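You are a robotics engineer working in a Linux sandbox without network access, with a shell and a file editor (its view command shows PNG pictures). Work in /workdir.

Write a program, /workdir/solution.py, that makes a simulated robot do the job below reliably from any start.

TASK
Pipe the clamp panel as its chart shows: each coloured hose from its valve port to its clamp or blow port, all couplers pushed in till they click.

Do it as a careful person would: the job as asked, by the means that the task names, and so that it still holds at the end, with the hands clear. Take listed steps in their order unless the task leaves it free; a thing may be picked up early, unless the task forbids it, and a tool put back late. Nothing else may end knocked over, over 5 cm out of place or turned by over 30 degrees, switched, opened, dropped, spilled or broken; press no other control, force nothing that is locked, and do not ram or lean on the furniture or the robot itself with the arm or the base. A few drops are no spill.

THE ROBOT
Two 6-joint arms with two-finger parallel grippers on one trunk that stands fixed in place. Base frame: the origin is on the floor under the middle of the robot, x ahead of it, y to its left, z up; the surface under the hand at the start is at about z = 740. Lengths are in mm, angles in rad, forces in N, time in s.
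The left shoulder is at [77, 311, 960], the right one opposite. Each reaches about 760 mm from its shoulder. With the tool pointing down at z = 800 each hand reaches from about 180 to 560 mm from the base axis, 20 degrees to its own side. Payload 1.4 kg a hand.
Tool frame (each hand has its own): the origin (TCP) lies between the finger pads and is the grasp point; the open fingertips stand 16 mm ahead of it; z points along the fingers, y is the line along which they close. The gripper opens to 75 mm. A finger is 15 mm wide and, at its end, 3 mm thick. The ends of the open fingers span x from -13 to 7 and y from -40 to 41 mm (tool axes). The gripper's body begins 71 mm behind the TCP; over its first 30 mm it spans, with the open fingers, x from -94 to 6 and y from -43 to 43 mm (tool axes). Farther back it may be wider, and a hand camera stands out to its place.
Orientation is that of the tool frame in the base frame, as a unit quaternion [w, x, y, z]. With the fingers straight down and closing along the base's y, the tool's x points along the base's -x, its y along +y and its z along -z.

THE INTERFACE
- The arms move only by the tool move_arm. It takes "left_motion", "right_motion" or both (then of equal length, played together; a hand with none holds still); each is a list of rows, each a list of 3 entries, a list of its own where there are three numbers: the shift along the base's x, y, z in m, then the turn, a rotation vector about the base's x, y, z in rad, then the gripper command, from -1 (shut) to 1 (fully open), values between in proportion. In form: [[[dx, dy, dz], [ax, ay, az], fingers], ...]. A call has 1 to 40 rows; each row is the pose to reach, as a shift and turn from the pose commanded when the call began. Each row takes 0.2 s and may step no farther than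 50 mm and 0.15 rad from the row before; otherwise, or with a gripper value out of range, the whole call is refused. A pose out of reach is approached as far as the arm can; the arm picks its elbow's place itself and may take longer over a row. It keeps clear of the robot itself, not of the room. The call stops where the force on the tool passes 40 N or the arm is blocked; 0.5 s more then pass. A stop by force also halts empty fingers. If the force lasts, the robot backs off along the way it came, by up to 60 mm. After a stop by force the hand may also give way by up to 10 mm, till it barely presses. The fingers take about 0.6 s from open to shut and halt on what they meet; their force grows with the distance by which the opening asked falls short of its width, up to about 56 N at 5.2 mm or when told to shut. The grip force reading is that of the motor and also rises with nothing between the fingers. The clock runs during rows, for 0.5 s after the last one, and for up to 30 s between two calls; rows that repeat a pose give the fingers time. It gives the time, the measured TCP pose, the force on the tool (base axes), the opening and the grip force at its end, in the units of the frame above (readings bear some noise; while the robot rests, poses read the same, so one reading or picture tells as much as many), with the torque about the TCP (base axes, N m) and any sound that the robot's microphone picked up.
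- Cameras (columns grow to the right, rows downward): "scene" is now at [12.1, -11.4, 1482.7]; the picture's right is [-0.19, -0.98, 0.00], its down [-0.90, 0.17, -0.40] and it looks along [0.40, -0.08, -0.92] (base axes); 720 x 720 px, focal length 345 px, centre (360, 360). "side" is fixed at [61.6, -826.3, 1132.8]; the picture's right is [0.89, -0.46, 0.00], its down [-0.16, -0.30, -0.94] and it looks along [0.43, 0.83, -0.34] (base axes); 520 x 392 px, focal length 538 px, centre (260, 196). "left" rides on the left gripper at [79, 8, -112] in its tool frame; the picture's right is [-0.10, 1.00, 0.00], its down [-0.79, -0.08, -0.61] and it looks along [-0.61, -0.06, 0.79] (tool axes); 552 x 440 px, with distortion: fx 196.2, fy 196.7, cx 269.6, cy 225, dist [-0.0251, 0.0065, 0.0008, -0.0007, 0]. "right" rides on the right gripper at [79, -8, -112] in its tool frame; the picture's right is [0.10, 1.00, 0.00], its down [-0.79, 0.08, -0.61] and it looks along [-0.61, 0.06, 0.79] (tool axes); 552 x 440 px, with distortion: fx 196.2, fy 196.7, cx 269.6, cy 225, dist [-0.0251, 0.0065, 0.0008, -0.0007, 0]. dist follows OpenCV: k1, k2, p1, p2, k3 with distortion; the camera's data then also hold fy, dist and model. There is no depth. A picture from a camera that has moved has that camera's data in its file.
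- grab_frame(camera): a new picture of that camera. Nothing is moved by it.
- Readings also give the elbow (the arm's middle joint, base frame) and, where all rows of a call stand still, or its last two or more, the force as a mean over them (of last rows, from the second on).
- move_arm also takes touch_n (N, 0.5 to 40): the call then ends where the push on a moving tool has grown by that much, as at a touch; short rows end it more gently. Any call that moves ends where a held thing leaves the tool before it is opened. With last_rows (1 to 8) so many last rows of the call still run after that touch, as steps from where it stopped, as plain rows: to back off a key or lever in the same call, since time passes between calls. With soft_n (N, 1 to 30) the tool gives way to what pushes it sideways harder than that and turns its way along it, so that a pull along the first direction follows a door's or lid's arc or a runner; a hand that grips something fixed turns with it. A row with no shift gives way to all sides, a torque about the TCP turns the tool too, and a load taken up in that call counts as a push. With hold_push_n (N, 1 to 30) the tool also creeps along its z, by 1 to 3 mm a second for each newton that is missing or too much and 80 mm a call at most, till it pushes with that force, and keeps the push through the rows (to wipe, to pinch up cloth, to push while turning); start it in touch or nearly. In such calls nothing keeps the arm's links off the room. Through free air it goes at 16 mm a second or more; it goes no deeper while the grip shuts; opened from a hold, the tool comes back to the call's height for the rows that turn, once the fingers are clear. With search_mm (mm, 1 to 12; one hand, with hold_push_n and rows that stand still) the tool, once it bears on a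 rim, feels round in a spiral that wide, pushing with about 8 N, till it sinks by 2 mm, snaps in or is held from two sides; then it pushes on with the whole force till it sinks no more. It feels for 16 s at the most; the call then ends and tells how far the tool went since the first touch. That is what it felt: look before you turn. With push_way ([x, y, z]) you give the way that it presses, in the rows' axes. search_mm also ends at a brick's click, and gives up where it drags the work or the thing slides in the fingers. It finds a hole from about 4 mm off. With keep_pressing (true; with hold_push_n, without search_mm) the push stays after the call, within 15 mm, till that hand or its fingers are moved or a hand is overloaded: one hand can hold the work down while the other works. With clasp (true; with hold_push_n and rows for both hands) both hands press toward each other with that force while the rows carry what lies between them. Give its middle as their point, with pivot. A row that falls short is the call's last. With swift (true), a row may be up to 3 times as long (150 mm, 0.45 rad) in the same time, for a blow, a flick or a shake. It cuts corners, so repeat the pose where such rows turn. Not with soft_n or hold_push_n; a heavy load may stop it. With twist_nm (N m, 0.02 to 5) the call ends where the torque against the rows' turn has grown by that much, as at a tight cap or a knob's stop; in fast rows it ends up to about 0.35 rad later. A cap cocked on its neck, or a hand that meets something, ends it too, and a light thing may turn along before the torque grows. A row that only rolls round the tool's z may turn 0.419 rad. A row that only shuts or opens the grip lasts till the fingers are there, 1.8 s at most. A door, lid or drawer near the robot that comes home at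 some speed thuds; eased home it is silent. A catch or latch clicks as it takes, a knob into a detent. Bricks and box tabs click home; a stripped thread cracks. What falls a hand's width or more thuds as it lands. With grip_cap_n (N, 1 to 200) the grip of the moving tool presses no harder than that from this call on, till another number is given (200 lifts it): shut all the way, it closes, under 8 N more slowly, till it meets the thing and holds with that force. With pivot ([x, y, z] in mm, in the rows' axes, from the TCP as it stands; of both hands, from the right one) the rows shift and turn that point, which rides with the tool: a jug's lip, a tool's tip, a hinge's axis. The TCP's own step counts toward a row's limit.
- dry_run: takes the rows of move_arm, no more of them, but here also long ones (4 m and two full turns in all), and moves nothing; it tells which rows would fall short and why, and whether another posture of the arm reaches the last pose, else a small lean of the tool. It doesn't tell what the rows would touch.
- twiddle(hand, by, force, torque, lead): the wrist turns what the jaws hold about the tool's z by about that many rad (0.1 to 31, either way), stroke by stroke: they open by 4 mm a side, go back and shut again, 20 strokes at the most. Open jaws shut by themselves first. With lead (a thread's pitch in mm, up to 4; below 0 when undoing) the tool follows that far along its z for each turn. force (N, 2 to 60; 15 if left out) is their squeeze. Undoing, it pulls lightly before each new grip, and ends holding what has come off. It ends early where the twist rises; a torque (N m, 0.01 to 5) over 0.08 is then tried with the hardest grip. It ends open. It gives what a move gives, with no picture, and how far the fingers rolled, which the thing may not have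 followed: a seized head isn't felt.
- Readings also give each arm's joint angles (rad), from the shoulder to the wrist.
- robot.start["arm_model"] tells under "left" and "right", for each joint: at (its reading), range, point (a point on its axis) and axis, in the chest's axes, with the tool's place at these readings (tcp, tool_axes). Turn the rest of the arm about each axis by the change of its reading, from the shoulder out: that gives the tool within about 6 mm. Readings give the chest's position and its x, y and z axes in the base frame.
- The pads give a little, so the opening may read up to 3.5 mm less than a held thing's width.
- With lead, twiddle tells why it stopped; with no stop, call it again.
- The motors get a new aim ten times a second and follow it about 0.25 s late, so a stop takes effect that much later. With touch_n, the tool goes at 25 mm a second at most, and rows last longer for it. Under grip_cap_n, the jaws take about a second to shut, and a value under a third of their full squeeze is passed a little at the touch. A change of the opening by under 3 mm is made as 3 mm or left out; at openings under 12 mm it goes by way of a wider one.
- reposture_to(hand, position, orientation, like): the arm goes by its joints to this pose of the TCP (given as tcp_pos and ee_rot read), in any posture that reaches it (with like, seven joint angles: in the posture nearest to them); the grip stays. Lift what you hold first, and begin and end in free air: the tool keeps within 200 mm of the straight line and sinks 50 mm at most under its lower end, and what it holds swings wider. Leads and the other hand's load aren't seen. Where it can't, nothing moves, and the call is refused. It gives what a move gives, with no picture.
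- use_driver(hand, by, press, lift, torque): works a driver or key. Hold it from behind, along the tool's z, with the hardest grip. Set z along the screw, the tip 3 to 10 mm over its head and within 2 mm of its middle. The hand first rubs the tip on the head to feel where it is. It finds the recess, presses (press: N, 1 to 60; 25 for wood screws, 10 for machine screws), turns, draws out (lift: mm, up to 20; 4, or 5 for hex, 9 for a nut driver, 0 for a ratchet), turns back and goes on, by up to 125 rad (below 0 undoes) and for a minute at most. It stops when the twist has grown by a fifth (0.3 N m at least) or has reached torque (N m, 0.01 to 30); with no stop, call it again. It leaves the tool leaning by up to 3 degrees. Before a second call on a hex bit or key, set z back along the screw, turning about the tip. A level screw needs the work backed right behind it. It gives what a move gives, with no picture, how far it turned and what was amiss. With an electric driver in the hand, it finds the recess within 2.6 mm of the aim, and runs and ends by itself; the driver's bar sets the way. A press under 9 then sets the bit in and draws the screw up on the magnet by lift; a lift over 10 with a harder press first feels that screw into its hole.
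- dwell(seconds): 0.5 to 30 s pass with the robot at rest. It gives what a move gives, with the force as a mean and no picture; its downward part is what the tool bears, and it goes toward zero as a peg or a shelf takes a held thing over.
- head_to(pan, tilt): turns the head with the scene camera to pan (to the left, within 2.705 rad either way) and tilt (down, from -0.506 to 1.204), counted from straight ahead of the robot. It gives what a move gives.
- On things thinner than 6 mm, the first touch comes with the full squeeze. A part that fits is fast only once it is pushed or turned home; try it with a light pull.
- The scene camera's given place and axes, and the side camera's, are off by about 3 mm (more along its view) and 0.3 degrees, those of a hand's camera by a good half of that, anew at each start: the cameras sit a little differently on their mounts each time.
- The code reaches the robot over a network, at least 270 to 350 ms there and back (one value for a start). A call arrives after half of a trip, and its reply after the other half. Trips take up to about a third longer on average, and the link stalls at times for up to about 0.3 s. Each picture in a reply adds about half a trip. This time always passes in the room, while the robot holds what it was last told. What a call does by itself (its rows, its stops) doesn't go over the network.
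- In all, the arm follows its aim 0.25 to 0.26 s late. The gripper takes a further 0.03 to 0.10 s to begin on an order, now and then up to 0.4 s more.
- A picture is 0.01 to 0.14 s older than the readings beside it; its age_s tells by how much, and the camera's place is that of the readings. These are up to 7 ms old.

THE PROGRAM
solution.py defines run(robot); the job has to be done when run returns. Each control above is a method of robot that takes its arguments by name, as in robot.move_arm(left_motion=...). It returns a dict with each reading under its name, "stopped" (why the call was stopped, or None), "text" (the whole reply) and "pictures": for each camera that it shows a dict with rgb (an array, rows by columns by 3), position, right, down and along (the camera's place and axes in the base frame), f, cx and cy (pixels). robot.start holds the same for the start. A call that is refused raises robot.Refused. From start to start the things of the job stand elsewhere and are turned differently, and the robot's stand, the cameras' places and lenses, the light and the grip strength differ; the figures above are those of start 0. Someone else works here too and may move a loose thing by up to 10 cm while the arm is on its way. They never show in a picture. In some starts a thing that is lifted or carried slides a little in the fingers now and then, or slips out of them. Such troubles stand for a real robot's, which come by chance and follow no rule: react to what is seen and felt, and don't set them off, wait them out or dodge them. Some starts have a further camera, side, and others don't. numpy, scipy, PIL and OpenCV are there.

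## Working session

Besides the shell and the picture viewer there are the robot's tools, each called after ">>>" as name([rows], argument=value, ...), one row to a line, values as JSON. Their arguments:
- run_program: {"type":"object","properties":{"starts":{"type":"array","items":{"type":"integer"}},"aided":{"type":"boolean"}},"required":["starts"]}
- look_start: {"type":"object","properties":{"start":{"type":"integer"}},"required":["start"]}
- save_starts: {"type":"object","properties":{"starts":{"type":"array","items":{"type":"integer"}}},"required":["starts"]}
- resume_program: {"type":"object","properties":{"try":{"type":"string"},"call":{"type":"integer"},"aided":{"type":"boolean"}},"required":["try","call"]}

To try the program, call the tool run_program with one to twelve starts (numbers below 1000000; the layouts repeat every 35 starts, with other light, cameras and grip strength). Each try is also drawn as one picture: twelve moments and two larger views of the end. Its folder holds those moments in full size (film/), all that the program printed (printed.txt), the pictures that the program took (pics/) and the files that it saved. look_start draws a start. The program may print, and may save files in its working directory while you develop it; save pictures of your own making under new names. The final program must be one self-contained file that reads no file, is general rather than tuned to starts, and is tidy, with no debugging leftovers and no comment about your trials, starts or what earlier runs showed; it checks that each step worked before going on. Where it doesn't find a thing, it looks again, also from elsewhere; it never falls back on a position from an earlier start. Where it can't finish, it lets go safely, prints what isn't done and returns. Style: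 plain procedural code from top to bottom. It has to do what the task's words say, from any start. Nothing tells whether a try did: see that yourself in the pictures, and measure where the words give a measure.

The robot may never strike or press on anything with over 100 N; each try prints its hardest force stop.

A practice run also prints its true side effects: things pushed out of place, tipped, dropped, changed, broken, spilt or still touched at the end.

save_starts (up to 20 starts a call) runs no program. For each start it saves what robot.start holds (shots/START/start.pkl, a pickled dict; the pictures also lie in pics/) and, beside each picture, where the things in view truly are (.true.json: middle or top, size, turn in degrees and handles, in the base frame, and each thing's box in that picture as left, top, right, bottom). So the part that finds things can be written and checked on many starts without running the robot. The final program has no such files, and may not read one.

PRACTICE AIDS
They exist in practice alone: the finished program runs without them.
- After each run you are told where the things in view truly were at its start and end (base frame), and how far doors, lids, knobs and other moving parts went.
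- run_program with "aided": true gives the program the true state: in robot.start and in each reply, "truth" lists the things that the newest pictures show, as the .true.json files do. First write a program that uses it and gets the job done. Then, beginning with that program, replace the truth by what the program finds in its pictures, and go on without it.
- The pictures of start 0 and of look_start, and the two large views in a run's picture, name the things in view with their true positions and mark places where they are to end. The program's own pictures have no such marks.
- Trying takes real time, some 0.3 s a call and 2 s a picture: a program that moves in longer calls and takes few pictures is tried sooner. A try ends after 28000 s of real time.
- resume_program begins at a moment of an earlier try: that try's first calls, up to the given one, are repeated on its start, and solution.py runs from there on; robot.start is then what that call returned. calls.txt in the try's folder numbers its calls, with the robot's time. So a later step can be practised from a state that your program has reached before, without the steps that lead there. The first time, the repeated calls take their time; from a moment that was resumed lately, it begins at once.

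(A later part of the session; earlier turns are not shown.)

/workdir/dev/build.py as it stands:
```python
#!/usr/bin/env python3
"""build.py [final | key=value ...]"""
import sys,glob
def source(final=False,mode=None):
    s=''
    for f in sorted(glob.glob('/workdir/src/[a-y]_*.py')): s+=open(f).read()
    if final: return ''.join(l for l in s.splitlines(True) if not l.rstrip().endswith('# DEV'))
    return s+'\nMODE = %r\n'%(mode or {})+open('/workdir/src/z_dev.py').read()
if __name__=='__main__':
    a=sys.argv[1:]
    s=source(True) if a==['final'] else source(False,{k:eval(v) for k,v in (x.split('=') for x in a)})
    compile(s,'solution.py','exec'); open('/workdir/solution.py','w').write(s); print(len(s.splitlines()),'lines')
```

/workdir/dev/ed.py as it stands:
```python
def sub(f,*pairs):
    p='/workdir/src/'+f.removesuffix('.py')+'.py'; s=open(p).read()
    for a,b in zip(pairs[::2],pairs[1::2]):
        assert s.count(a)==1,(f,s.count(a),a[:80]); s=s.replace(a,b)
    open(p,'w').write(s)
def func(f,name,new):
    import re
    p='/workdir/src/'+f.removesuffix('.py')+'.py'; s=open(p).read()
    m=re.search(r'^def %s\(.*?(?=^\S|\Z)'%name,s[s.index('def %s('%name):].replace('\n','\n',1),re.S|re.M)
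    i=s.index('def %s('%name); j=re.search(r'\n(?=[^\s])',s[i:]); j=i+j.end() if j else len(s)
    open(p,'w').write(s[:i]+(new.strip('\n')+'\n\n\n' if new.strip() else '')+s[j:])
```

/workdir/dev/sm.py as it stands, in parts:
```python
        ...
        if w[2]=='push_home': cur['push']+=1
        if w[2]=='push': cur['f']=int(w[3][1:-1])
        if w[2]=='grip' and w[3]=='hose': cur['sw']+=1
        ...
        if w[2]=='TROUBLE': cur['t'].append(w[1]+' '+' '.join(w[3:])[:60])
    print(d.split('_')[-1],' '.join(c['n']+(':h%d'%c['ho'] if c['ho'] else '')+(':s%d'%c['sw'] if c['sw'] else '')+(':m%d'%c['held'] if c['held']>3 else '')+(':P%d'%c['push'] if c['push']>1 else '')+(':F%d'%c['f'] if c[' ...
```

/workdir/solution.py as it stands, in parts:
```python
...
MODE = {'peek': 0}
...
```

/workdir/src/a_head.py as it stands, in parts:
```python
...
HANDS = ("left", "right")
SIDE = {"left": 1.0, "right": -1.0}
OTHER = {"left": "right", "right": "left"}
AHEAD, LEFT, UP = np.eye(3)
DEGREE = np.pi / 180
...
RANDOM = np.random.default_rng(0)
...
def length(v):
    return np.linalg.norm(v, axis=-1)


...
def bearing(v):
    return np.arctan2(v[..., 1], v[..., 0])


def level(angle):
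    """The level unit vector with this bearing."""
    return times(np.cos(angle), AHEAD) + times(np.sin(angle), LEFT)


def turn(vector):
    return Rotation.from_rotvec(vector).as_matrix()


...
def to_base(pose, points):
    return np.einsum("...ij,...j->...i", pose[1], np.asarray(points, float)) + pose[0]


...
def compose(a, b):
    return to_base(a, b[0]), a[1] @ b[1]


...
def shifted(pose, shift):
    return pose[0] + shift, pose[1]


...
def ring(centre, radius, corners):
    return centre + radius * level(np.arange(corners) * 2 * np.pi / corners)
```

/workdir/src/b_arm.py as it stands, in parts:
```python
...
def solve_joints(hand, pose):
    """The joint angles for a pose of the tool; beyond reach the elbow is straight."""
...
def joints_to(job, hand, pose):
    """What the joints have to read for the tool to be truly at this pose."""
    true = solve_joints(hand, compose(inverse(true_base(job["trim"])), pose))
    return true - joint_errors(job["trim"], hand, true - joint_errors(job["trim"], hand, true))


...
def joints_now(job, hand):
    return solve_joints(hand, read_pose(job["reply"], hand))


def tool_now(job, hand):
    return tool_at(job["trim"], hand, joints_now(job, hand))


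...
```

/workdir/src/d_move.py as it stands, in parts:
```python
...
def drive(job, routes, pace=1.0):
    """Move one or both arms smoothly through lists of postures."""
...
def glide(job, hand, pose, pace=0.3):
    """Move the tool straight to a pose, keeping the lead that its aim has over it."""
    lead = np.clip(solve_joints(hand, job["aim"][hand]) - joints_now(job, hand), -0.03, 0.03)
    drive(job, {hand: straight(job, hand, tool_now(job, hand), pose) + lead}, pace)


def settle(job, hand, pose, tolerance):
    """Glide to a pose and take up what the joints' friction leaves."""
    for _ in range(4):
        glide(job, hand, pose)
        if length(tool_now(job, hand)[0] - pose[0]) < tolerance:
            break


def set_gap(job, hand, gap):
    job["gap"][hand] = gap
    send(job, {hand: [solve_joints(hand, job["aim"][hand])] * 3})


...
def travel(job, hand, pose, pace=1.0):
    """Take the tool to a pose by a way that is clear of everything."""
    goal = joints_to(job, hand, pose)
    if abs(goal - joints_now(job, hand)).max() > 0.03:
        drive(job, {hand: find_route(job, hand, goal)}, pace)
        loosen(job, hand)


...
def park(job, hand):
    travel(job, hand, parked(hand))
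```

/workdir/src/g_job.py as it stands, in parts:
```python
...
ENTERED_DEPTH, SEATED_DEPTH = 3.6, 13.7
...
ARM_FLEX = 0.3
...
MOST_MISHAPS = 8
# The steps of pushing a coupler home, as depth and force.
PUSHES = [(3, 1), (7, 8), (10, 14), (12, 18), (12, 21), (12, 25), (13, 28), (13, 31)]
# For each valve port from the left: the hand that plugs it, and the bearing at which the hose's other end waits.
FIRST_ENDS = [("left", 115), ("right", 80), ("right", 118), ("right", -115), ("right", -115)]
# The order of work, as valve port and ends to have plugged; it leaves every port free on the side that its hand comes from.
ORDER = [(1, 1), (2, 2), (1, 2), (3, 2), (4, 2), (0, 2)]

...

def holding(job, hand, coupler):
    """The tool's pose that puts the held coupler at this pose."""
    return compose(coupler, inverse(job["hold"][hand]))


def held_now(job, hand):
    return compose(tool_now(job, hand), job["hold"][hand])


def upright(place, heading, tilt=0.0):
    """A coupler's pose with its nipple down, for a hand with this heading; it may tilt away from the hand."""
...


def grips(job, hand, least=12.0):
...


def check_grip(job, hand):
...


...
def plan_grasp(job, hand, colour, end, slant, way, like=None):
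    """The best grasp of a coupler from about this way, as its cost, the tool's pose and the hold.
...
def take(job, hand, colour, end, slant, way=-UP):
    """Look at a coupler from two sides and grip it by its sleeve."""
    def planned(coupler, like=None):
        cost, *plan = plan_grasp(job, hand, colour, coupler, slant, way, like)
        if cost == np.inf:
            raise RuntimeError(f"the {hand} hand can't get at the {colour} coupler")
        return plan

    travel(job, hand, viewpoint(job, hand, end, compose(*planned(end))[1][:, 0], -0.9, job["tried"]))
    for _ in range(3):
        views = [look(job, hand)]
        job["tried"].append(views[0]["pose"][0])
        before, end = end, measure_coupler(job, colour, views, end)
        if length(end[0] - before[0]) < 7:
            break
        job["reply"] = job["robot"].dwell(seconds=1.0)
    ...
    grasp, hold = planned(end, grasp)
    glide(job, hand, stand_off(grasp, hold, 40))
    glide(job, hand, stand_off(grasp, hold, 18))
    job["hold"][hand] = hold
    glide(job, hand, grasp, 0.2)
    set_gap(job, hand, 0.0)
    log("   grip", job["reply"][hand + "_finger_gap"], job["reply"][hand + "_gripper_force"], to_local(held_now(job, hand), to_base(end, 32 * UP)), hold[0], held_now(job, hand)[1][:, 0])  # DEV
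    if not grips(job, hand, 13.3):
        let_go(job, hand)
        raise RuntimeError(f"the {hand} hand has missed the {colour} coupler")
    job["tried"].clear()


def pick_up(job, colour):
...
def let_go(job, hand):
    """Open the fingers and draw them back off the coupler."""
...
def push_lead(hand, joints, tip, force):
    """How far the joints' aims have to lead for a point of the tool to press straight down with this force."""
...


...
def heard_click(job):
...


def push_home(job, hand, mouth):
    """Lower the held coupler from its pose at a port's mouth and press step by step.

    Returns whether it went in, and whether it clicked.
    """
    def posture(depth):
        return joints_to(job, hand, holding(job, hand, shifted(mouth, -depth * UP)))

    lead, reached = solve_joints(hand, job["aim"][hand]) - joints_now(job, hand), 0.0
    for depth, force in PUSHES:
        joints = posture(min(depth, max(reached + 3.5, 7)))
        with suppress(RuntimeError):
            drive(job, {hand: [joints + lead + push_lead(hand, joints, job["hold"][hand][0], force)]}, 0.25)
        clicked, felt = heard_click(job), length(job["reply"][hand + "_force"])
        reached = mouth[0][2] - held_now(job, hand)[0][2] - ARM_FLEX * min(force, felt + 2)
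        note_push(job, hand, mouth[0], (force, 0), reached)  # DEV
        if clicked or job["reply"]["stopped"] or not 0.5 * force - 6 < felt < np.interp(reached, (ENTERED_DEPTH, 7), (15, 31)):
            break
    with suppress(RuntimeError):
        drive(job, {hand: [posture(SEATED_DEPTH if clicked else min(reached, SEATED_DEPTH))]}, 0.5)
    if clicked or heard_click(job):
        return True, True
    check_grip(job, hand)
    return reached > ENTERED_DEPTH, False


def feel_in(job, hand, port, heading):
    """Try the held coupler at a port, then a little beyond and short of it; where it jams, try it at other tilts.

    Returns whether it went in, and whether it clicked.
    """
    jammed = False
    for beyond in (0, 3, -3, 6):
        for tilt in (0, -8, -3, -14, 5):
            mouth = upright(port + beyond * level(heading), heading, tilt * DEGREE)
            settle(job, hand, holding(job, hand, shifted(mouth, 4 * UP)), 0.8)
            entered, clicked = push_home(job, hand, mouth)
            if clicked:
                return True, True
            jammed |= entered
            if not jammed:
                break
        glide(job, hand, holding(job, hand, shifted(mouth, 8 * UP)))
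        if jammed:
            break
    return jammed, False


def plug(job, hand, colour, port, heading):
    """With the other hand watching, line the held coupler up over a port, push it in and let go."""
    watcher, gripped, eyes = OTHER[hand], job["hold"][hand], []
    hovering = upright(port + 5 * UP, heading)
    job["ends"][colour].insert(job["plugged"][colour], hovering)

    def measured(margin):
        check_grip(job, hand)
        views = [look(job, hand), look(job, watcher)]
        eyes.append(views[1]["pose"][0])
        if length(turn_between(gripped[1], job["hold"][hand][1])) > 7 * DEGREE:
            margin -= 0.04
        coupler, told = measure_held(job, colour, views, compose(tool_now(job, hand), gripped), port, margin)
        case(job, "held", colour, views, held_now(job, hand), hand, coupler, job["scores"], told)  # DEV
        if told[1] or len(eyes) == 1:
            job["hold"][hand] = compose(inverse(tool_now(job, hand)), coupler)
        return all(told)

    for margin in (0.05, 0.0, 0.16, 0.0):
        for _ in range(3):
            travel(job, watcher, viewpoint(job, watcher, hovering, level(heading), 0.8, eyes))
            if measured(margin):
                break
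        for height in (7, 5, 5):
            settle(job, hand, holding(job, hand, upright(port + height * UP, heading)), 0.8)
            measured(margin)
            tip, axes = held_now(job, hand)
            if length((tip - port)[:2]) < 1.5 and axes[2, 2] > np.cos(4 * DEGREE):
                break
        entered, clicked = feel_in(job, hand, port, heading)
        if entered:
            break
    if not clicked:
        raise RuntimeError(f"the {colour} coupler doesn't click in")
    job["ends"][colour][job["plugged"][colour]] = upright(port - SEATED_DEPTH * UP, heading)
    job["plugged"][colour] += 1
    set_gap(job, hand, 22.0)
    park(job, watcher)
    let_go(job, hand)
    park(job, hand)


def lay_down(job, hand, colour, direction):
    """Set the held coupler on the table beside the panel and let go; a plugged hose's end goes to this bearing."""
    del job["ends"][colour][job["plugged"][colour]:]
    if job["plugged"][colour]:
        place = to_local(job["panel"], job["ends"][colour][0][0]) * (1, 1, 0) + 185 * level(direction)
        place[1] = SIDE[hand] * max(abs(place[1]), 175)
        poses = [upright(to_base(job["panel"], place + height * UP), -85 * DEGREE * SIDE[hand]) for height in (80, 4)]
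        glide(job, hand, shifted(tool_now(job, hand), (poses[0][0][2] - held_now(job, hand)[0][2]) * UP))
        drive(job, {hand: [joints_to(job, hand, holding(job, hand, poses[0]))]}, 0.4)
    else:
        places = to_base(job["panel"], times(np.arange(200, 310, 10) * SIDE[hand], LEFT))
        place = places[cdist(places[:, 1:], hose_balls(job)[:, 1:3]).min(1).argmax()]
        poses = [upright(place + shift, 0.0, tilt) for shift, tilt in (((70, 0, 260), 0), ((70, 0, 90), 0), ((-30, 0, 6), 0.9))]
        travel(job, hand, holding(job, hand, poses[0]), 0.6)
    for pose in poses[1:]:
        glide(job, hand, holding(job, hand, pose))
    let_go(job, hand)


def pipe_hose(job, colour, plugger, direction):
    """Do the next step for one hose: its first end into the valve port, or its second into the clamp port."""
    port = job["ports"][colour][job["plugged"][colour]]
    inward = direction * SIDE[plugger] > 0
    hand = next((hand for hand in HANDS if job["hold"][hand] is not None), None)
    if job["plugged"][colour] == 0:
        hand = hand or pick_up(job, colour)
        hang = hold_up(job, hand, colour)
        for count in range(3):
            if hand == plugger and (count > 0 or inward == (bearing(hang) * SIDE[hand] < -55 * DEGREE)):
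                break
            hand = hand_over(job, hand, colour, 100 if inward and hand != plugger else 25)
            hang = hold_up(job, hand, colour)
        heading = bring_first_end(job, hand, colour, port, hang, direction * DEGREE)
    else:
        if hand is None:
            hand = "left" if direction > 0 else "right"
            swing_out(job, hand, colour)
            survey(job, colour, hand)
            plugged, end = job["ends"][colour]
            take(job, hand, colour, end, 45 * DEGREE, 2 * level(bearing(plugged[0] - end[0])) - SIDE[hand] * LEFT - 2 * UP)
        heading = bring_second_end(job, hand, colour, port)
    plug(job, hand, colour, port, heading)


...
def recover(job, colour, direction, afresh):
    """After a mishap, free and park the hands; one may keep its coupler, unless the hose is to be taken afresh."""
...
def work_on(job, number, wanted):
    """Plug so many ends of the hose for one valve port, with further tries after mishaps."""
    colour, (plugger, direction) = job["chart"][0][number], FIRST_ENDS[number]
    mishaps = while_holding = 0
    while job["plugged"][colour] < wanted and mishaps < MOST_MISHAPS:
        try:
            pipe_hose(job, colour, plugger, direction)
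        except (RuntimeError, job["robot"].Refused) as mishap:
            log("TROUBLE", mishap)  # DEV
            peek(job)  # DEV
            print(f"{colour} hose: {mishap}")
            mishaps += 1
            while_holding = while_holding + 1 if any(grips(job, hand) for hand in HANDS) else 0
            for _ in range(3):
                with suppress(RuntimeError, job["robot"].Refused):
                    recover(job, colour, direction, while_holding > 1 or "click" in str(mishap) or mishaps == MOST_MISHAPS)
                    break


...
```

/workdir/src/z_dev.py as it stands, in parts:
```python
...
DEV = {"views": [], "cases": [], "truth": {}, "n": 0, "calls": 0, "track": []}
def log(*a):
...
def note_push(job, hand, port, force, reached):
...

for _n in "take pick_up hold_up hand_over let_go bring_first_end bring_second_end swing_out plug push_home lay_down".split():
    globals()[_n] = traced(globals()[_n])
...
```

```bash
cd /workdir/dev; PYTHONPATH=. python3 - <<'E'
from ed import *
sub('g_job','''# The steps of pushing a coupler home, as depth and force.
PUSHES = [(3, 1), (7, 8), (10, 14), (12, 18), (12, 21), (12, 25), (13, 28), (13, 31)]
''','''# With a coupler held at less slant than this, the hand's camera would meet the table before the click.
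LEAST_SLANT = 18 * DEGREE
# The steps of pushing a coupler home: depth, force, and the tilt in degrees about which it is wiggled, if it is.
PUSHES = [(3, 1, None), (7, 8, None), (10, 14, None), (12, 18, None), (12, 18, 0), (12, 22, None), (12, 18, 0), (12, 25, None),
          (13, 18, -4), (13, 18, 4), (13, 21, 0), (13, 28, None), (13, 31, None)]
''','''ORDER = [(1, 1), (2, 2), (1, 2), (3, 2), (4, 2), (0, 2)]''','''ORDER = [(1, 1), (2, 2), (1, 2), (3, 2), (4, 1), (0, 1), (4, 2), (0, 2)]''',
'''def holding(job, hand, coupler):''','''def slant_in(job, hand):
    return np.arcsin(-job["hold"][hand][1][2, 2])


def holding(job, hand, coupler):''',
'''    """Look at a coupler from two sides and grip it by its sleeve."""
    def planned(coupler, like=None):
        cost, *plan = plan_grasp(job, hand, colour, coupler, slant, way, like)
        if cost == np.inf:
            raise RuntimeError(f"the {hand} hand can't get at the {colour} coupler")
        return plan
''','''    """Look at a coupler from two sides and grip it by its sleeve; if need be, the fingers nudge loose neighbours aside."""
    def planned(coupler, like=None):
        fixed = {other: ends for other, ends in job["ends"].items() if other == colour or job["plugged"][other]}
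        for ends in (job["ends"], fixed):
            cost, *plan = plan_grasp(dict(job, ends=ends), hand, colour, coupler, slant, way, like)
            if cost < np.inf:
                return plan
        raise RuntimeError(f"the {hand} hand can't get at the {colour} coupler")
''')
func('g_job','push_home','''
def push_home(job, hand, mouth):
    """Lower the held coupler from its pose at a port's mouth and press step by step, wiggling it where it sticks.

    Returns whether it clicked; if not, it is wiggled out again.
    """
    lead = solve_joints(hand, job["aim"][hand]) - joints_now(job, hand)

    def press(depth, force, wiggle=None):
        tilts = np.zeros((1, 3)) if wiggle is None else np.r_[ring(wiggle * LEFT, 3.0, 6), [wiggle * LEFT]]
        route = joints_to(job, hand, holding(job, hand, (mouth[0] - depth * UP, mouth[1] @ turn(tilts * DEGREE))))
        with suppress(RuntimeError):
            drive(job, {hand: route + lead + push_lead(hand, route, job["hold"][hand][0], force)}, 0.25)
        felt = length(job["reply"][hand + "_force"])
        note_push(job, hand, mouth[0], (force, wiggle), mouth[0][2] - held_now(job, hand)[0][2] - ARM_FLEX * min(force, felt + 2))  # DEV
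        return mouth[0][2] - held_now(job, hand)[0][2] - ARM_FLEX * min(force, felt + 2), felt

    reached = felt = 0.0
    for depth, force, wiggle in PUSHES:
        if wiggle is not None or felt < np.interp(reached, (ENTERED_DEPTH, 7), (15, 30)):
            reached, felt = press(min(depth, max(reached + 3.5, 7)), force, wiggle)
            on_rim = (felt > 15 or job["reply"]["stopped"]) and reached < (1.5 if wiggle is None else ENTERED_DEPTH)
            if heard_click(job) or on_rim or felt < 0.5 * force - 6:
                break
    for force, wiggle in ((0, None), (-6, 0), (-6, -4), (-6, 4), (-10, 0)):
        if not heard_click(job) and (force == 0 or reached > ENTERED_DEPTH):
            reached, _ = press(min(reached, SEATED_DEPTH) + force / 2, force, wiggle)
    if heard_click(job):
        press(SEATED_DEPTH, 0)
        return True
    check_grip(job, hand)
    glide(job, hand, holding(job, hand, shifted(mouth, 8 * UP)), 0.15)
    return False
''')
func('g_job','feel_in','''
def feel_in(job, hand, port, heading):
    """Try the held coupler at a port, then a little beyond and short of it. Returns whether it clicked."""
    for beyond in (0, 3, -3, 6):
        mouth = upright(port + beyond * level(heading), heading)
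        settle(job, hand, holding(job, hand, shifted(mouth, 4 * UP)), 0.8)
        if push_home(job, hand, mouth):
            return True
    return False
''')
sub('g_job','''push it in and let go."""''','''push it in and let go.

    Returns whether that could be done with this grip.
    """''',
'''            if measured(margin):
                break
''','''            if measured(margin):
                break
        if slant_in(job, hand) < LEAST_SLANT:
            return False
''','''        entered, clicked = feel_in(job, hand, port, heading)
        if entered:
            break
    if not clicked:
        raise RuntimeError(f"the {colour} coupler doesn't click in")
''','''        if feel_in(job, hand, port, heading):
            break
    else:
        return False
''','''    let_go(job, hand)
    park(job, hand)

''','''    let_go(job, hand)
    park(job, hand)
    return True

''','''        poses = [upright(to_base(job["panel"], place + height * UP), -85 * DEGREE * SIDE[hand]) for height in (80, 4)]
''','''        tilt = max(40 * DEGREE - slant_in(job, hand), 0.0)
        poses = [upright(to_base(job["panel"], place + height * UP), -85 * DEGREE * SIDE[hand], tilt) for height in (80, 4)]
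''','''            if hand == plugger and (count > 0 or inward == (bearing(hang) * SIDE[hand] < -55 * DEGREE)):
''','''            well_bent = count > 0 or inward == (bearing(hang) * SIDE[hand] < -55 * DEGREE)
            if hand == plugger and well_bent and (count > 1 or slant_in(job, hand) > LEAST_SLANT + 5 * DEGREE):
''','''    plug(job, hand, colour, port, heading)

''','''    if not plug(job, hand, colour, port, heading):
        park(job, OTHER[hand])
        lay_down(job, hand, colour, direction * DEGREE)
        raise RuntimeError(f"the {colour} coupler doesn't go in with this grip")

''','''while_holding > 1 or "click" in str(mishap) or mishaps == MOST_MISHAPS''','''while_holding > 1 or mishaps == MOST_MISHAPS''')
E
sed -n '/^def recover/,/^def look_over/p' ../src/g_job.py
```

```text
def recover(job, colour, direction, afresh):
    """After a mishap, free and park the hands; one may keep its coupler, unless the hose is to be taken afresh."""
    for hand in HANDS:
        if job["hold"][hand] is not None and not grips(job, hand):
            let_go(job, hand)
    holders = sorted((hand for hand in HANDS if job["hold"][hand] is not None), key=lambda hand: -held_now(job, hand)[0][2])
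    for hand in holders[1:]:
        let_go(job, hand)
    for hand in holders[:1]:
        glide(job, hand, shifted(tool_now(job, hand), max(TABLE_Z + 70 - held_now(job, hand)[0][2], 0) * UP), 0.15)
    for hand in sorted(HANDS, key=lambda hand: job["hold"][hand] is not None):
        if afresh and job["hold"][hand] is not None:
            lay_down(job, hand, colour, direction * DEGREE)
        if job["hold"][hand] is None:
            set_gap(job, hand, max(job["gap"][hand], OPEN_GAP))
            park(job, hand)
            job["gap"][hand] = OPEN_GAP


def work_on(job, number, wanted):
    """Plug so many ends of the hose for one valve port, with further tries after mishaps."""
    colour, (plugger, direction) = job["chart"][0][number], FIRST_ENDS[number]
    mishaps = while_holding = 0
    while job["plugged"][colour] < wanted and mishaps < MOST_MISHAPS:
        try:
            pipe_hose(job, colour, plugger, direction)
        except (RuntimeError, job["robot"].Refused) as mishap:
            log("TROUBLE", mishap)  # DEV
            peek(job)  # DEV
            print(f"{colour} hose: {mishap}")
            mishaps += 1
            while_holding = while_holding + 1 if any(grips(job, hand) for hand in HANDS) else 0
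            for _ in range(3):
                with suppress(RuntimeError, job["robot"].Refused):
                    recover(job, colour, direction, while_holding > 1 or mishaps == MOST_MISHAPS)
                    break


def look_over(job):
```

```bash
cd /workdir/dev; PYTHONPATH=. python3 - <<'E'
from ed import *
sub('g_job','''def recover(job, colour, direction, afresh):
    """After a mishap, free and park the hands; one may keep its coupler, unless the hose is to be taken afresh."""
    for hand in HANDS:
        if job["hold"][hand] is not None and not grips(job, hand):
''','''def recover(job, colour, direction, failures):
    """Free and park the hands after so many failures with one grip.

    After one a hand may keep its coupler, after two it lays it down, and after three it just lets go.
    """
    for hand in HANDS:
        if job["hold"][hand] is not None and (failures > 2 or not grips(job, hand)):
''','''        if afresh and job["hold"][hand] is not None:''','''        if failures > 1 and job["hold"][hand] is not None:''',
'''            for _ in range(3):
                with suppress(RuntimeError, job["robot"].Refused):
                    recover(job, colour, direction, while_holding > 1 or mishaps == MOST_MISHAPS)
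''','''            for further in range(4):
                with suppress(RuntimeError, job["robot"].Refused):
                    recover(job, colour, direction, further + (while_holding if mishaps < MOST_MISHAPS else 2))
''','''        travel(job, hand, holding(job, hand, poses[0]), 0.6)
    for pose''','''        glide(job, hand, shifted(tool_now(job, hand), max(poses[0][0][2] - held_now(job, hand)[0][2], 0) * UP), 0.6)
        travel(job, hand, holding(job, hand, poses[0]), 0.6)
    for pose''')
sub('z_dev','''for _n in "take''','''def fault(job, kind):
    key = (DEV.get("colour"), job["plugged"].get(DEV.get("colour")), kind)
    if key in MODE.get("fault", []):
        MODE["fault"].remove(key); log("FAULT", *key); return True

_feel_in = feel_in
def feel_in(job, hand, port, heading):
    if fault(job, "noplug"): DEV["noplug"] = 4
    if DEV.get("noplug"):
        DEV["noplug"] -= 1; return False
    if fault(job, "tilt"):
        job["hold"][hand] = compose(job["hold"][hand], (np.zeros(3), turn(RANDOM.uniform(-1, 1, 3) * (0.06, 0.17, 0))))
    if fault(job, "shift"):
        job["hold"][hand] = compose(job["hold"][hand], (RANDOM.uniform(-1, 1, 3) * (7, 2, 2), np.eye(3)))
    return _feel_in(job, hand, port, heading)

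_find_hanging = find_hanging
def find_hanging(job, colour, hand):
    if fault(job, "drop"):
        set_gap(job, hand, 30); set_gap(job, hand, 0); check_grip(job, hand)
    return _find_hanging(job, colour, hand)

_plug = plug
def plug(job, hand, *a):
    if fault(job, "drop2"):
        set_gap(job, hand, 30); set_gap(job, hand, 0); job["reply"][hand + "_finger_gap"] = 5; check_grip(job, hand)
    return _plug(job, hand, *a)

for _n in "take''')
E
python3 build.py peek=0 'fault=[("yellow",0,"noplug"),("blue",1,"noplug"),("green",1,"noplug"),("blue",0,"tilt"),("yellow",1,"tilt"),("green",0,"tilt"),("black",0,"shift"),("black",1,"tilt"),("red",0,"tilt"),("red",1,"shift")]'; sed -i "s/int(w\[3\]\[1:-1\])/max(cur['f'],int(w[3][1:-1])); cur['w']=cur.get('w',0)+(w[4]!='None)')/; s/+(':F%d'/+(':w%d'%c['w'] if c.get('w') else '')+(':F%d'/" sm.py; python3 sm.py 61 | head -1
```

```text
1929 lines
start0 blu0:h1:w4 yel0:w3 yel1:w4 blu1:w4 gre0:h1:w3 gre1:s1:w3 bla0:h1:w3 bla1:s1:w4 red0:h1:w3 red1:s1:w3
```

>>> run_program(starts=[20,21,23], aided=true)

```text
start 20: the program ran to its end; ended at 2648 s after 1187 calls; force stops 15, the hardest at 54 N; side effects: none; picture: runs/065_start20/film.png
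truly, at the start (base frame, mm): red air hose middle [393.0, -282.0, 745.0]; red coupler middle [533.0, -283.0, 748.0], turned -92.0 degrees; red coupler middle [253.0, -273.0, 748.0], turned -92.0 degrees; blue air hose middle [378.0, 209.0, 745.0]; blue coupler middle [518.0, 201.0, 748.0], turned -91.0 degrees; blue coupler middle [238.0, 208.0, 748.0], turned -91.0 degrees; yellow air hose middle [340.0, -240.0, 745.0]; yellow coupler middle [479.0, -234.0, 748.0], turned -89.0 degrees; yellow coupler middle [199.0, -237.0, 748.0], turned -89.0 degrees; green air hose middle [430.0, 288.0, 745.0]; green coupler middle [569.0, 269.0, 748.0], turned -96.0 degrees; green coupler middle [290.0, 300.0, 748.0], turned -96.0 degrees; black air hose middle [368.0, 268.0, 745.0]; black coupler middle [507.0, 256.0, 748.0], turned -93.0 degrees; black coupler middle [228.0, 272.0, 748.0], turned -93.0 degrees; black knurled nut middle [290.0, -455.0, 748.0], turned -90.0 degrees
truly, at the end (base frame, mm): red air hose middle [398.0, -279.0, 745.0]; red coupler middle [538.0, -284.0, 748.0], turned -94.0 degrees; red coupler middle [258.0, -271.0, 748.0], turned -90.0 degrees; blue air hose middle [358.0, 61.0, 838.0]; blue coupler middle [420.0, 35.0, 794.0], turned -130.0 degrees; blue coupler middle [280.0, 48.0, 795.0], turned 56.0 degrees; yellow air hose middle [351.0, -4.0, 862.0]; yellow coupler middle [280.0, -10.0, 794.0], turned 31.0 degrees; yellow coupler middle [420.0, -10.0, 794.0], turned 72.0 degrees; green air hose middle [344.0, -52.0, 856.0]; green coupler middle [420.0, -55.0, 794.0], turned -78.0 degrees; green coupler middle [280.0, -68.0, 794.0], turned 4.0 degrees; black air hose middle [429.0, 36.0, 824.0]; black coupler middle [358.0, 117.0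, 785.0], turned 45.0 degrees; black coupler middle [495.0, -40.0, 759.0], turned 36.0 degrees; black knurled nut middle [290.0, -455.0, 748.0], turned -90.0 degrees
yellow hose: the yellow coupler doesn't go in with this grip
yellow hose: the yellow coupler doesn't go in with this grip
blue hose: the blue coupler doesn't go in with this grip
green hose: the green coupler doesn't go in with this grip
black hose: the black hose is taut between the hands
black hose: the black hose is taut between the hands
black hose: the black coupler isn't where it was seen
black hose: the black hose is taut between the hands
black hose: the left hand can't get at the black coupler
black hose: the left hand can't get at the black coupler
black hose: the left hand can't get at the black coupler
black hose: the left hand can't get at the black coupler
plugged {'red': 0, 'blue': 2, 'yellow': 2, 'green': 2, 'black': 0} clock 2648.2

start 21: the program ran to its end; ended at 1957 s after 848 calls; force stops 0; side effects: none; picture: runs/065_start21/film.png
truly, at the start (base frame, mm): red air hose middle [427.0, -282.0, 745.0]; red coupler middle [564.0, -254.0, 748.0], turned -80.0 degrees; red coupler middle [288.0, -302.0, 748.0], turned -80.0 degrees; blue air hose middle [453.0, 207.0, 745.0]; blue coupler middle [592.0, 220.0, 748.0], turned -83.0 degrees; blue coupler middle [314.0, 186.0, 748.0], turned -83.0 degrees; yellow air hose middle [340.0, -216.0, 745.0]; yellow coupler middle [480.0, -225.0, 748.0], turned -95.0 degrees; yellow coupler middle [201.0, -199.0, 748.0], turned -95.0 degrees; green air hose middle [370.0, 298.0, 745.0]; green coupler middle [510.0, 289.0, 748.0], turned -92.0 degrees; green coupler middle [230.0, 299.0, 748.0], turned -92.0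 degrees; black air hose middle [440.0, 269.0, 745.0]; black coupler middle [580.0, 278.0, 748.0], turned -85.0 degrees; black coupler middle [301.0, 252.0, 748.0], turned -85.0 degrees; black knurled nut middle [290.0, -455.0, 748.0], turned -90.0 degrees
truly, at the end (base frame, mm): red air hose middle [348.0, 91.0, 859.0]; red coupler middle [420.0, 80.0, 794.0], turned -81.0 degrees; red coupler middle [280.0, 102.0, 795.0], turned 83.0 degrees; blue air hose middle [341.0, 32.0, 857.0]; blue coupler middle [420.0, 35.0, 794.0], turned -129.0 degrees; blue coupler middle [280.0, 48.0, 794.0], turned 93.0 degrees; yellow air hose middle [352.0, -5.0, 862.0]; yellow coupler middle [280.0, -10.0, 794.0], turned 34.0 degrees; yellow coupler middle [420.0, -10.0, 794.0], turned 65.0 degrees; green air hose middle [346.0, -53.0, 858.0]; green coupler middle [420.0, -54.0, 794.0], turned -84.0 degrees; green coupler middle [280.0, -68.0, 795.0], turned 31.0 degrees; black air hose middle [346.0, -100.0, 858.0]; black coupler middle [420.0, -99.0, 794.0], turned -91.0 degrees; black coupler middle [280.0, -122.0, 794.0], turned 29.0 degrees; black knurled nut middle [290.0, -455.0, 748.0], turned -90.0 degrees
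yellow hose: the yellow coupler doesn't go in with this grip
blue hose: the blue coupler doesn't go in with this grip
blue hose: the blue coupler isn't where it was seen
blue hose: the left hand has missed the blue coupler
green hose: the green coupler doesn't go in with this grip
All five hoses are fitted and have clicked in.
plugged {'red': 2, 'blue': 2, 'yellow': 2, 'green': 2, 'black': 2} clock 1956.7

start 23: the program ran to its end; ended at 1238 s after 523 calls; force stops 7, the hardest at 55 N; side effects: none; picture: runs/065_start23/film.png
truly, at the start (base frame, mm): red air hose middle [452.0, -252.0, 745.0]; red coupler middle [590.0, -276.0, 748.0], turned -100.0 degrees; red coupler middle [317.0, -216.0, 748.0], turned -105.0 degrees; blue air hose middle [431.0, 260.0, 745.0]; blue coupler middle [570.0, 276.0, 748.0], turned -85.0 degrees; blue coupler middle [295.0, 227.0, 748.0], turned -76.0 degrees; yellow air hose middle [339.0, -190.0, 745.0]; yellow coupler middle [478.0, -200.0, 748.0], turned -93.0 degrees; yellow coupler middle [205.0, -151.0, 748.0], turned -109.0 degrees; green air hose middle [362.0, 375.0, 745.0]; green coupler middle [502.0, 383.0, 748.0], turned -85.0 degrees; green coupler middle [223.0, 360.0, 748.0], turned -85.0 degrees; black air hose middle [352.0, 281.0, 745.0]; black coupler middle [491.0, 295.0, 748.0], turned -83.0 degrees; black coupler middle [214.0, 255.0, 748.0], turned -80.0 degrees; black knurled nut middle [290.0, -405.0, 748.0], turned -90.0 degrees
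truly, at the end (base frame, mm): red air hose middle [451.0, -250.0, 745.0]; red coupler middle [588.0, -277.0, 748.0], turned -102.0 degrees; red coupler middle [315.0, -215.0, 748.0], turned -104.0 degrees; blue air hose middle [410.0, 168.0, 830.0]; blue coupler middle [420.0, 85.0, 795.0], turned -87.0 degrees; blue coupler middle [370.0, 241.0, 757.0], turned 157.0 degrees; yellow air hose middle [469.0, -166.0, 747.0]; yellow coupler middle [561.0, -92.0, 748.0], turned 176.0 degrees; yellow coupler middle [359.0, -139.0, 748.0], turned 29.0 degrees; green air hose middle [362.0, 375.0, 745.0]; green coupler middle [502.0, 383.0, 748.0], turned -85.0 degrees; green coupler middle [223.0, 360.0, 748.0], turned -85.0 degrees; black air hose middle [352.0, 280.0, 745.0]; black coupler middle [491.0, 295.0, 748.0], turned -83.0 degrees; black coupler middle [214.0, 255.0, 748.0], turned -80.0 degrees; geared spindle middle [306.0, -485.0, 780.0], turned -90.0 degrees
blue hose: the blue hose's hanging end isn't in sight
blue hose: the blue hose's hanging end isn't in sight
blue hose: a pose was out of reach
yellow hose: the yellow coupler doesn't go in with this grip
yellow hose: the yellow hose is taut between the hands
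yellow hose: the yellow hose is taut between the hands
yellow hose: the right hand has missed the yellow coupler
yellow hose: the yellow hose is taut between the hands
yellow hose: the left hand can't get at the yellow coupler
yellow hose: the yellow hose is taut between the hands
yellow hose: the yellow hose is taut between the hands
plugged {'red': 0, 'blue': 1, 'yellow': 0, 'green': 0, 'black': 0} clock 1237.3
```

```bash
cd /workdir; python3 dev/sm.py 65 | sed "s/the [a-z]* //g; s/coupler //g; s/ with this grip//g; s/ between hands//g"; cat > dev/lh <<'E'
#!/bin/bash
# lh RUN from to : with stations
/workdir/dev/lg $1 9000 | grep -v "look \|push_home" | sed 's/, dtype=float32//g; s/\.\([],]\)/\1/g; s/  */ /g; s/[(),]//g; s/\[ /[/g; s/^ *[0-9.]* //; s/the readings are.*//; s/; the commanded.*//; s/stopped in row/row/; s/: the force on the tool passed its limit//; s/\. / /g' | awk -v A=$2 -v B=$3 '{n=substr($1,2)+0; if(n>=A&&n<=B) print}' | cut -c1-${4:-140}
E
chmod +x dev/lh; dev/lh 65.23 30 110
```

```text
start20 blu0:h1:w2 yel0:m8["c153 doesn't go in"] yel0:h2:e3/1 yel1:m19:P16:w55:F31["c570 doesn't go in"] yel1:s1:m4:w2:e1/6 blu1:m17["c758 doesn't go in"] blu1:m4 gre0:h1:w1 gre1:s1:m10["c948 doesn't go in"] gre1:s1:P3:w3:e5/9 bla0:h1['c1050 hose is taut between the hands'] bla0:h1['c1070 hose is taut between the hands'] bla0:h1["c1103 isn't where it was seen"] bla0:h1['c1141 hose is taut between the hands'] bla0["c1153 hand can't get at coupler"] bla0["c1163 hand can't get at coupler"] bla0["c1172 hand can't get at coupler"] bla0["c1183 hand can't get at coupler"]
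start21 blu0:h1:w1:e3/2 yel0:m8["c150 doesn't go in"] yel0:h2 yel1:w1 blu1:m8["c325 doesn't go in"] blu1["c338 isn't where it was seen"] blu1['c359 hand has missed coupler'] blu1 gre0:h1:w1 gre1:s1:m10["c539 doesn't go in"] gre1:s1 bla0:h1:P2:w1 red0:h1 bla1:s1:w1 red1:s1
start23 blu0["c54 hose's hanging end isn't in sight"] blu0["c72 hose's hanging end isn't in sight"] blu0:h1:w5:F28['c166 a pose was out of reach'] yel0:m16:e23/36["c285 doesn't go in"] yel0:h1['c322 hose is taut between the hands'] yel0:h2['c364 hose is taut between the hands'] yel0:h1['c407 hand has missed coupler'] yel0:h1['c445 hose is taut between the hands'] yel0["c458 hand can't get at coupler"] yel0:h1['c492 hose is taut between the hands'] yel0:h1['c512 hose is taut between the hands']
c31 case free [14] [30] moved [0.2 0.9 -3.9][-1 -1] ERR [-0.4 0.1 0.1][1 -3]
c33 case free [14 15] [30 35] moved [0.5 -0.5 0.8][-1 -2] ERR [-0.7 0.5 -0.7][1 -1]
c37 grip 14.4 55.9 [1 0.3 32.3] [19.5 0 27.8] [-0 -0 -1]
c38 hold_up left blue
c44 hanging blue [127 18 -97] [19 4 119]
c49 hanging blue [126 24 -98] [0 30 117]
c54 hanging blue [128 21 -98] [31 0 83] [52 1 13] [0 93 0]
c54 TROUBLE the blue hose's hanging end isn't in sight
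c57 STEP blue 0 [118 -54 221] [-2 1 10] [-6 -12 337] [0 0 10]
c57 inhand at step left [-4 -7 336] tilt me 1 true 1 turn None centre [0.4 -5.1 1.4] gap 14.4 F [-1.3 2.4 -2.8]
c57 hold_up left blue
c62 hanging blue [128 25 -98] [0 26 118]
c67 hanging blue [127 25 -97] [0 34 115]
c72 hanging blue [128 26 -99] [0 25 87] [122 177 -194] [0 93 0] [63 -1 13] [0 91 0]
c72 TROUBLE the blue hose's hanging end isn't in sight
c75 lay_down left blue
c79 let_go left
c83 STEP blue 0 [278 324 8] [-10 -3 0] [-22 295 8] [8 -5 0]
c83 pick_up blue
c84 found blue [-4 280 12] [84]
c86 found blue [-7 283 8] [54 70] [44 253 10] [20 50]
c88 found blue [-7 283 8] [55 68 53]
c90 found blue [-7 283 9] [55 68 53 0] [34 256 9] [14 34 22 29]
c93 found blue [-7 283 10] [55 69 52 0 0] [34 256 9] [14 34 20 30 0]
c95 found blue [-7 283 9] [54 70 52 0 0 0] [33 256 9] [16 33 19 29 0 0]
c97 found blue [-7 283 8] [57 66 54 0 0 0 0] [33 256 9] [14 34 20 31 0 0 0]
c98 found red [241 -316 9] [93 0 0 43 133 118 0] [-33 -256 8] [120 0 0 0 137 123 0]
c98 found yellow [-144 -192 9] [110 0 2 52 126 118 0] [128 -241 7] [109 13 0 19 131 0 135]
c98 found green [-127 318 7] [75 107 82 0 0 0 55] [154 342 6] [73 122 96 0 0 0 5]
c98 found black [-135 213 10] [89 70 55 81 0 0 77] [142 257 4] [91 92 55 74 0 0 9] [-88 -53 11] [28 5 0
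c98 take left blue
c100 case free [41] [34] moved [0.4 0.9 0.9][-2 -2] ERR [-0.7 0.7 -2.2][2 -1]
c102 case free [41 42] [31 33] moved [0.5 0.3 -1 ][-2 0] ERR [-0.7 0.5 -1.2][2 0]
c106 grip 14.4 56.1 [0.3 1 33.9] [21.1 0 25.5] [0 0 -1]
c107 hold_up left blue
```

```bash
cd /workdir/dev; grep -n "look" ../runs/065_start23/log.txt | sed -n 12,22p | cut -c1-120; python3 rl.py 65.23 16,17,18,19,20,21,34,35,36 3 0.8
```

```text
23:  67.4 c31    look 14 left True 24/28 [ 2.8 -0.4  2. ] [-0.8  0.   0.1]
25:  72.4 c33    look 15 left True 22/22 [ 0.1  0.5 -0.4] [-0.1 -0.   0.3]
29:  95.9 c43    look 17 left False None [0. 0. 0.] [0. 0. 0.]
30:  95.9 c44    look 18 right True 13/13 [ 0.1  0.3 -0.5] [ 0.1  0.1 -0. ]
32: 102.8 c48    look 20 left False None [0. 0. 0.] [0. 0. 0.]
33: 102.8 c49    look 21 right True 14/15 [ 0.3  1.5 -0.4] [0.2 0.1 0.4]
35: 109.9 c53    look 23 left False None [0. 0. 0.] [0. 0. 0.]
36: 109.9 c54    look 24 right True 28/28 [ 0.5  0.3 -0.8] [ 0.2  0.  -0. ]
42: 124.7 c61    look 26 left False None [0. 0. 0.] [0. 0. 0.]
43: 124.7 c62    look 27 right True 13/13 [ 0.1 -0.3 -0.2] [ 0.   0.  -0.1]
45: 131.7 c66    look 29 left False None [0. 0. 0.] [0. 0. 0.]
```

View /workdir/view/a.png

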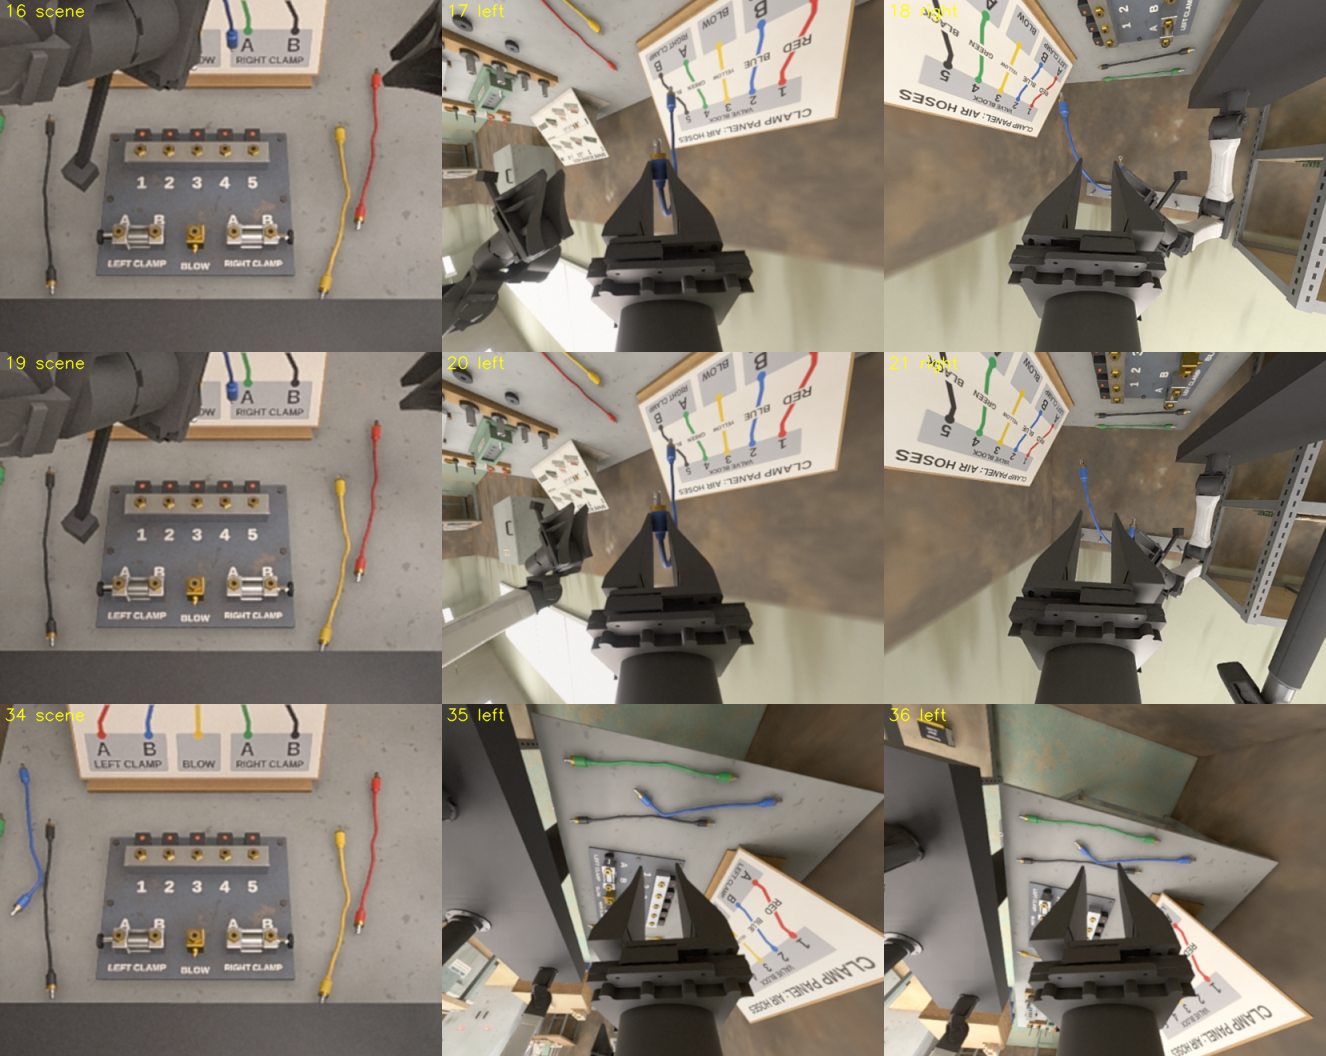

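```bash
cd /workdir; dev/lh 65.23 140 325 125 | grep -v "found\|let_go"| head -90
```

```text
c141 case held [51 52] [45 12] 1 1 moved [-1.8 -0.3 0.4][0 0] ERR [2.3 0.2 0.4][-1 -1]
c147 case held [53 54] [39 10] 1 1 moved [-0.3 -0.3 -0.7][0 0] ERR [1.8 -0.6 0.6][1 0]
c147 FAULT blue 0 tilt
c151 push 1 None reached 3.9 [-1.8 -0.6] true [-0 -1 -3] 8 F [-4.3 -6.2 7.6]
c152 push 8 None reached 10.9 [-5.3 -1.8] true [-1 -2 -8] 8 F [-1.7 -2.0 11.3]
c153 push 14 None reached 15.8 [-7.7 -3.6] true [-1 -2 -8] 8 F [-5.4 -7.5 24.0]
c154 push 18 None reached 20.1 [-11 -5.5] true [-1 -2 -8] 8 F [-8.6 -9.9 30.5]
c155 ! None row 12 right hand at 55 N 
c155 push 18 0 reached 9.1 [-1.8 -1.4] true [-1 -1 -10] 4 F [3.1 2.1 28.0]
c156 ! None row 12 right hand at 40 N 
c156 push 22 None reached 7.2 [-2.9 0.6] true [-0 -1 -10] 4 F [-4.5 -4.4 24.7]
c157 ! None row 14 right hand at 40 N 
c157 push 18 0 reached 8.6 [-2.3 0.7] true [-0 -1 -10] 4 F [-3.9 -3.1 24.1]
c158 ! None row 13 right hand at 44 N 
c158 push 25 None reached 7.1 [-3.6 1.3] true [-0 -1 -10] 4 F [0.7 -1.6 24.2]
c159 ! None row 7 right hand at 42 N 
c159 push 18 -4 reached 8.8 [-2 0.2] true [-0 -1 -10] 4 F [-0.6 -1.3 26.6]
c160 ! None row 18 right hand at 50 N 
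c160 push 18 4 reached 8.9 [-2.9 2.1] true [1 -0 -11] 3 F [-9.3 -15.2 15.3]
c161 ! None row 6 right hand at 41 N 
c161 push 21 0 reached 8.4 [-2.5 2.5] true [1 -0 -11] 3 F [-4.6 -9.5 11.2]
c162 ! snap row 19 right hand: the arm was blocked
c162 push 28 None reached 8.9 [-2.8 0.9] true [0 0 -13] 2 F [-5.6 -5.2 28.1]
c163 push 0 None reached 17.8 [-3 -0.5] true [0 0 -13] 2 F [5.4 4.3 26.2]
c166 text ["right hand out of reach approached as far as the arm can: row 1 row 1: the arm can't take that pose from this pos
c166 TROUBLE a pose was out of reach
c169 STEP yellow 0 [148 -241 8] [-10 0 0] [-164 -184 8] [9 -3 0]
c169 pick_up yellow
c175 take right yellow
c177 case free [57] [54] moved [0.3 -0.6 -2.7][0 0] ERR [-0.5 0.6 -1 ][0 0]
c179 case free [57 58] [53 56] moved [0.5 0.3 -0.2][-1 -1] ERR [-0.7 0.3 -0.8][1 1]
c183 grip 14.0 55.8 [-1.6 3.9 27.7] [19.5 0 27.8] [0 -0.1 -1 ]
c184 hold_up right yellow
c190 hanging yellow [128 19 -102] [37 131 134]
c190 case hang [59 60 61] 0 moved [123.2 17.2 29.8][-14 -3] ERR [0.5 0.3 -1.5][-1 -3]
c190 bring_first_end right yellow
c191 first [110 118.5 118 ] 0.0 1.097105943580187
c194 plug right yellow
c197 case held [62 63] [44 22] 1 1 moved [-0.4 0.2 -7.5][0 0] ERR [0.1 -0 -0.5][2 -1]
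c203 case held [64 65] [46 21] 1 1 moved [-0.9 0.1 -0.2][0 0] ERR [-0.3 -1 -1.3][3 0]
c209 case held [66 67] [45 18] 1 1 moved [-3 -0 -0.2][0 -1] ERR [-2.3 -0 -0.2][7 -1]
c215 case held [68 69] [41 17] 1 1 moved [-6.3 -0.3 1.8][13 0] ERR [-1.9 -0.7 -0.8][5 0]
c215 FAULT yellow 0 noplug
c218 case held [70 71] [40 26] 1 1 moved [0.7 0.3 0.1][2 0] ERR [-2.5 -1 -1.1][4 1]
c224 case held [72 73] [33 24] 1 1 moved [-2.2 0.9 1 ][3 0] ERR [-3.1 0 -1.6][5 -2]
c230 case held [74 75] [31 12] 1 1 moved [-0.1 -0.4 1.1][-9 1] ERR [-9.7 -0.4 0.6][25 0]
c236 case held [76 77] [36 8] 1 1 moved [4.8 -0.3 1 ][-9 0] ERR [-11.3 -0.7 1.6][33 0]
c239 case held [78 79] [33 12] 1 1 moved [-1.1 -0.1 0.2][1 0] ERR [-10.4 -0.8 1.1][32 0]
c245 case held [80 81] [27 12] 1 1 moved [2.5 0.6 -9.2][0 0] ERR [-16.4 -0.9 10.1][33 -2]
c251 case held [82 83] [32 9] 1 1 moved [-4.4 -0.7 9.7][0 0] ERR [-11 -1.2 0.8][33 0]
c257 case held [84 85] [29 17] 1 1 moved [2.4 0.5 -7.6][0 -1] ERR [-16 -0.9 9.7][35 -1]
c260 case held [86 87] [33 11] 1 1 moved [-3.5 -2.5 2.8][10 0] ERR [-13.3 1.7 4.5][27 -1]
c266 case held [88 89] [36 4] 1 0 moved [9.3 2.1 6.3][-8 0] ERR [-21.2 -1.6 1.1][34 3]
c272 case held [90 91] [36 4] 1 0 moved [9.3 1.9 6.4][-8 0] ERR [-21.5 -0.2 1 ][34 0]
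c278 case held [92 93] [35 4] 1 0 moved [9.5 2.5 5.4][-9 1] ERR [-22.5 -1.6 2.3][36 1]
c279 lay_down right yellow
c285 TROUBLE the yellow coupler doesn't go in with this grip
c288 STEP yellow 0 [218 -37 7] [-5 -9 1] [-22 -201 8] [10 -2 0]
c288 pick_up yellow
c294 take right yellow
c296 case free [96] [49] moved [3.7 -1.3 2.1][-19 7] ERR [0.5 2.6 0 ][-4 -9]
c298 case free [97] [51] moved [-0.8 0.2 0.1][3 -1] ERR [0.6 2.4 -0.2][-3 -8]
c300 case free [97 98] [50 55] moved [0 2.3 0.4][0 -8] ERR [-0.2 0 -0.6][0 0]
c304 grip 14.8 56.3 [-3.6 1.1 31.9] [21.1 0 25.5] [0 0 -1]
c305 hold_up right yellow
c311 hanging yellow [9 125 -98] [97 132 140] [59 0 18] [0 0 129]
c311 case hang [99 100 101] 0 moved [7.4 122.1 33.2][-3 -14] ERR [0.9 0.1 1.3][-4 -1]
c311 hand_over right yellow
c311 take left yellow
c313 case free [102] [49] moved [0.1 0.5 -0.4][-1 -1] ERR [1.1 -0.3 0.8][-4 0]
c315 case free [102 103] [49 57] moved [0.8 -0.3 1.7][-4 1] ERR [0.2 0 -0.9][0 -1]
c319 grip 14.8 56.5 [-0.1 1.5 32.5] [23.4 0 21.6] [1 -0.2 -0.1]
c319 az0 -50.86531677228036
c320 station [58] [-0 2 0] [-7 -3 -20]
c322 TROUBLE the yellow hose is taut between the hands
c325 STEP yellow 0 [-74 -43 168] [1 -2 10] [5 -137 288] [1 -0 10]
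c325 inhand at step right [8 -136 289] tilt me 2 true 4 turn None centre [-2.5 1.2 -0.6] gap 14.4 F [0.7 0.0 1.7]
c325 hold_up right yellow
```

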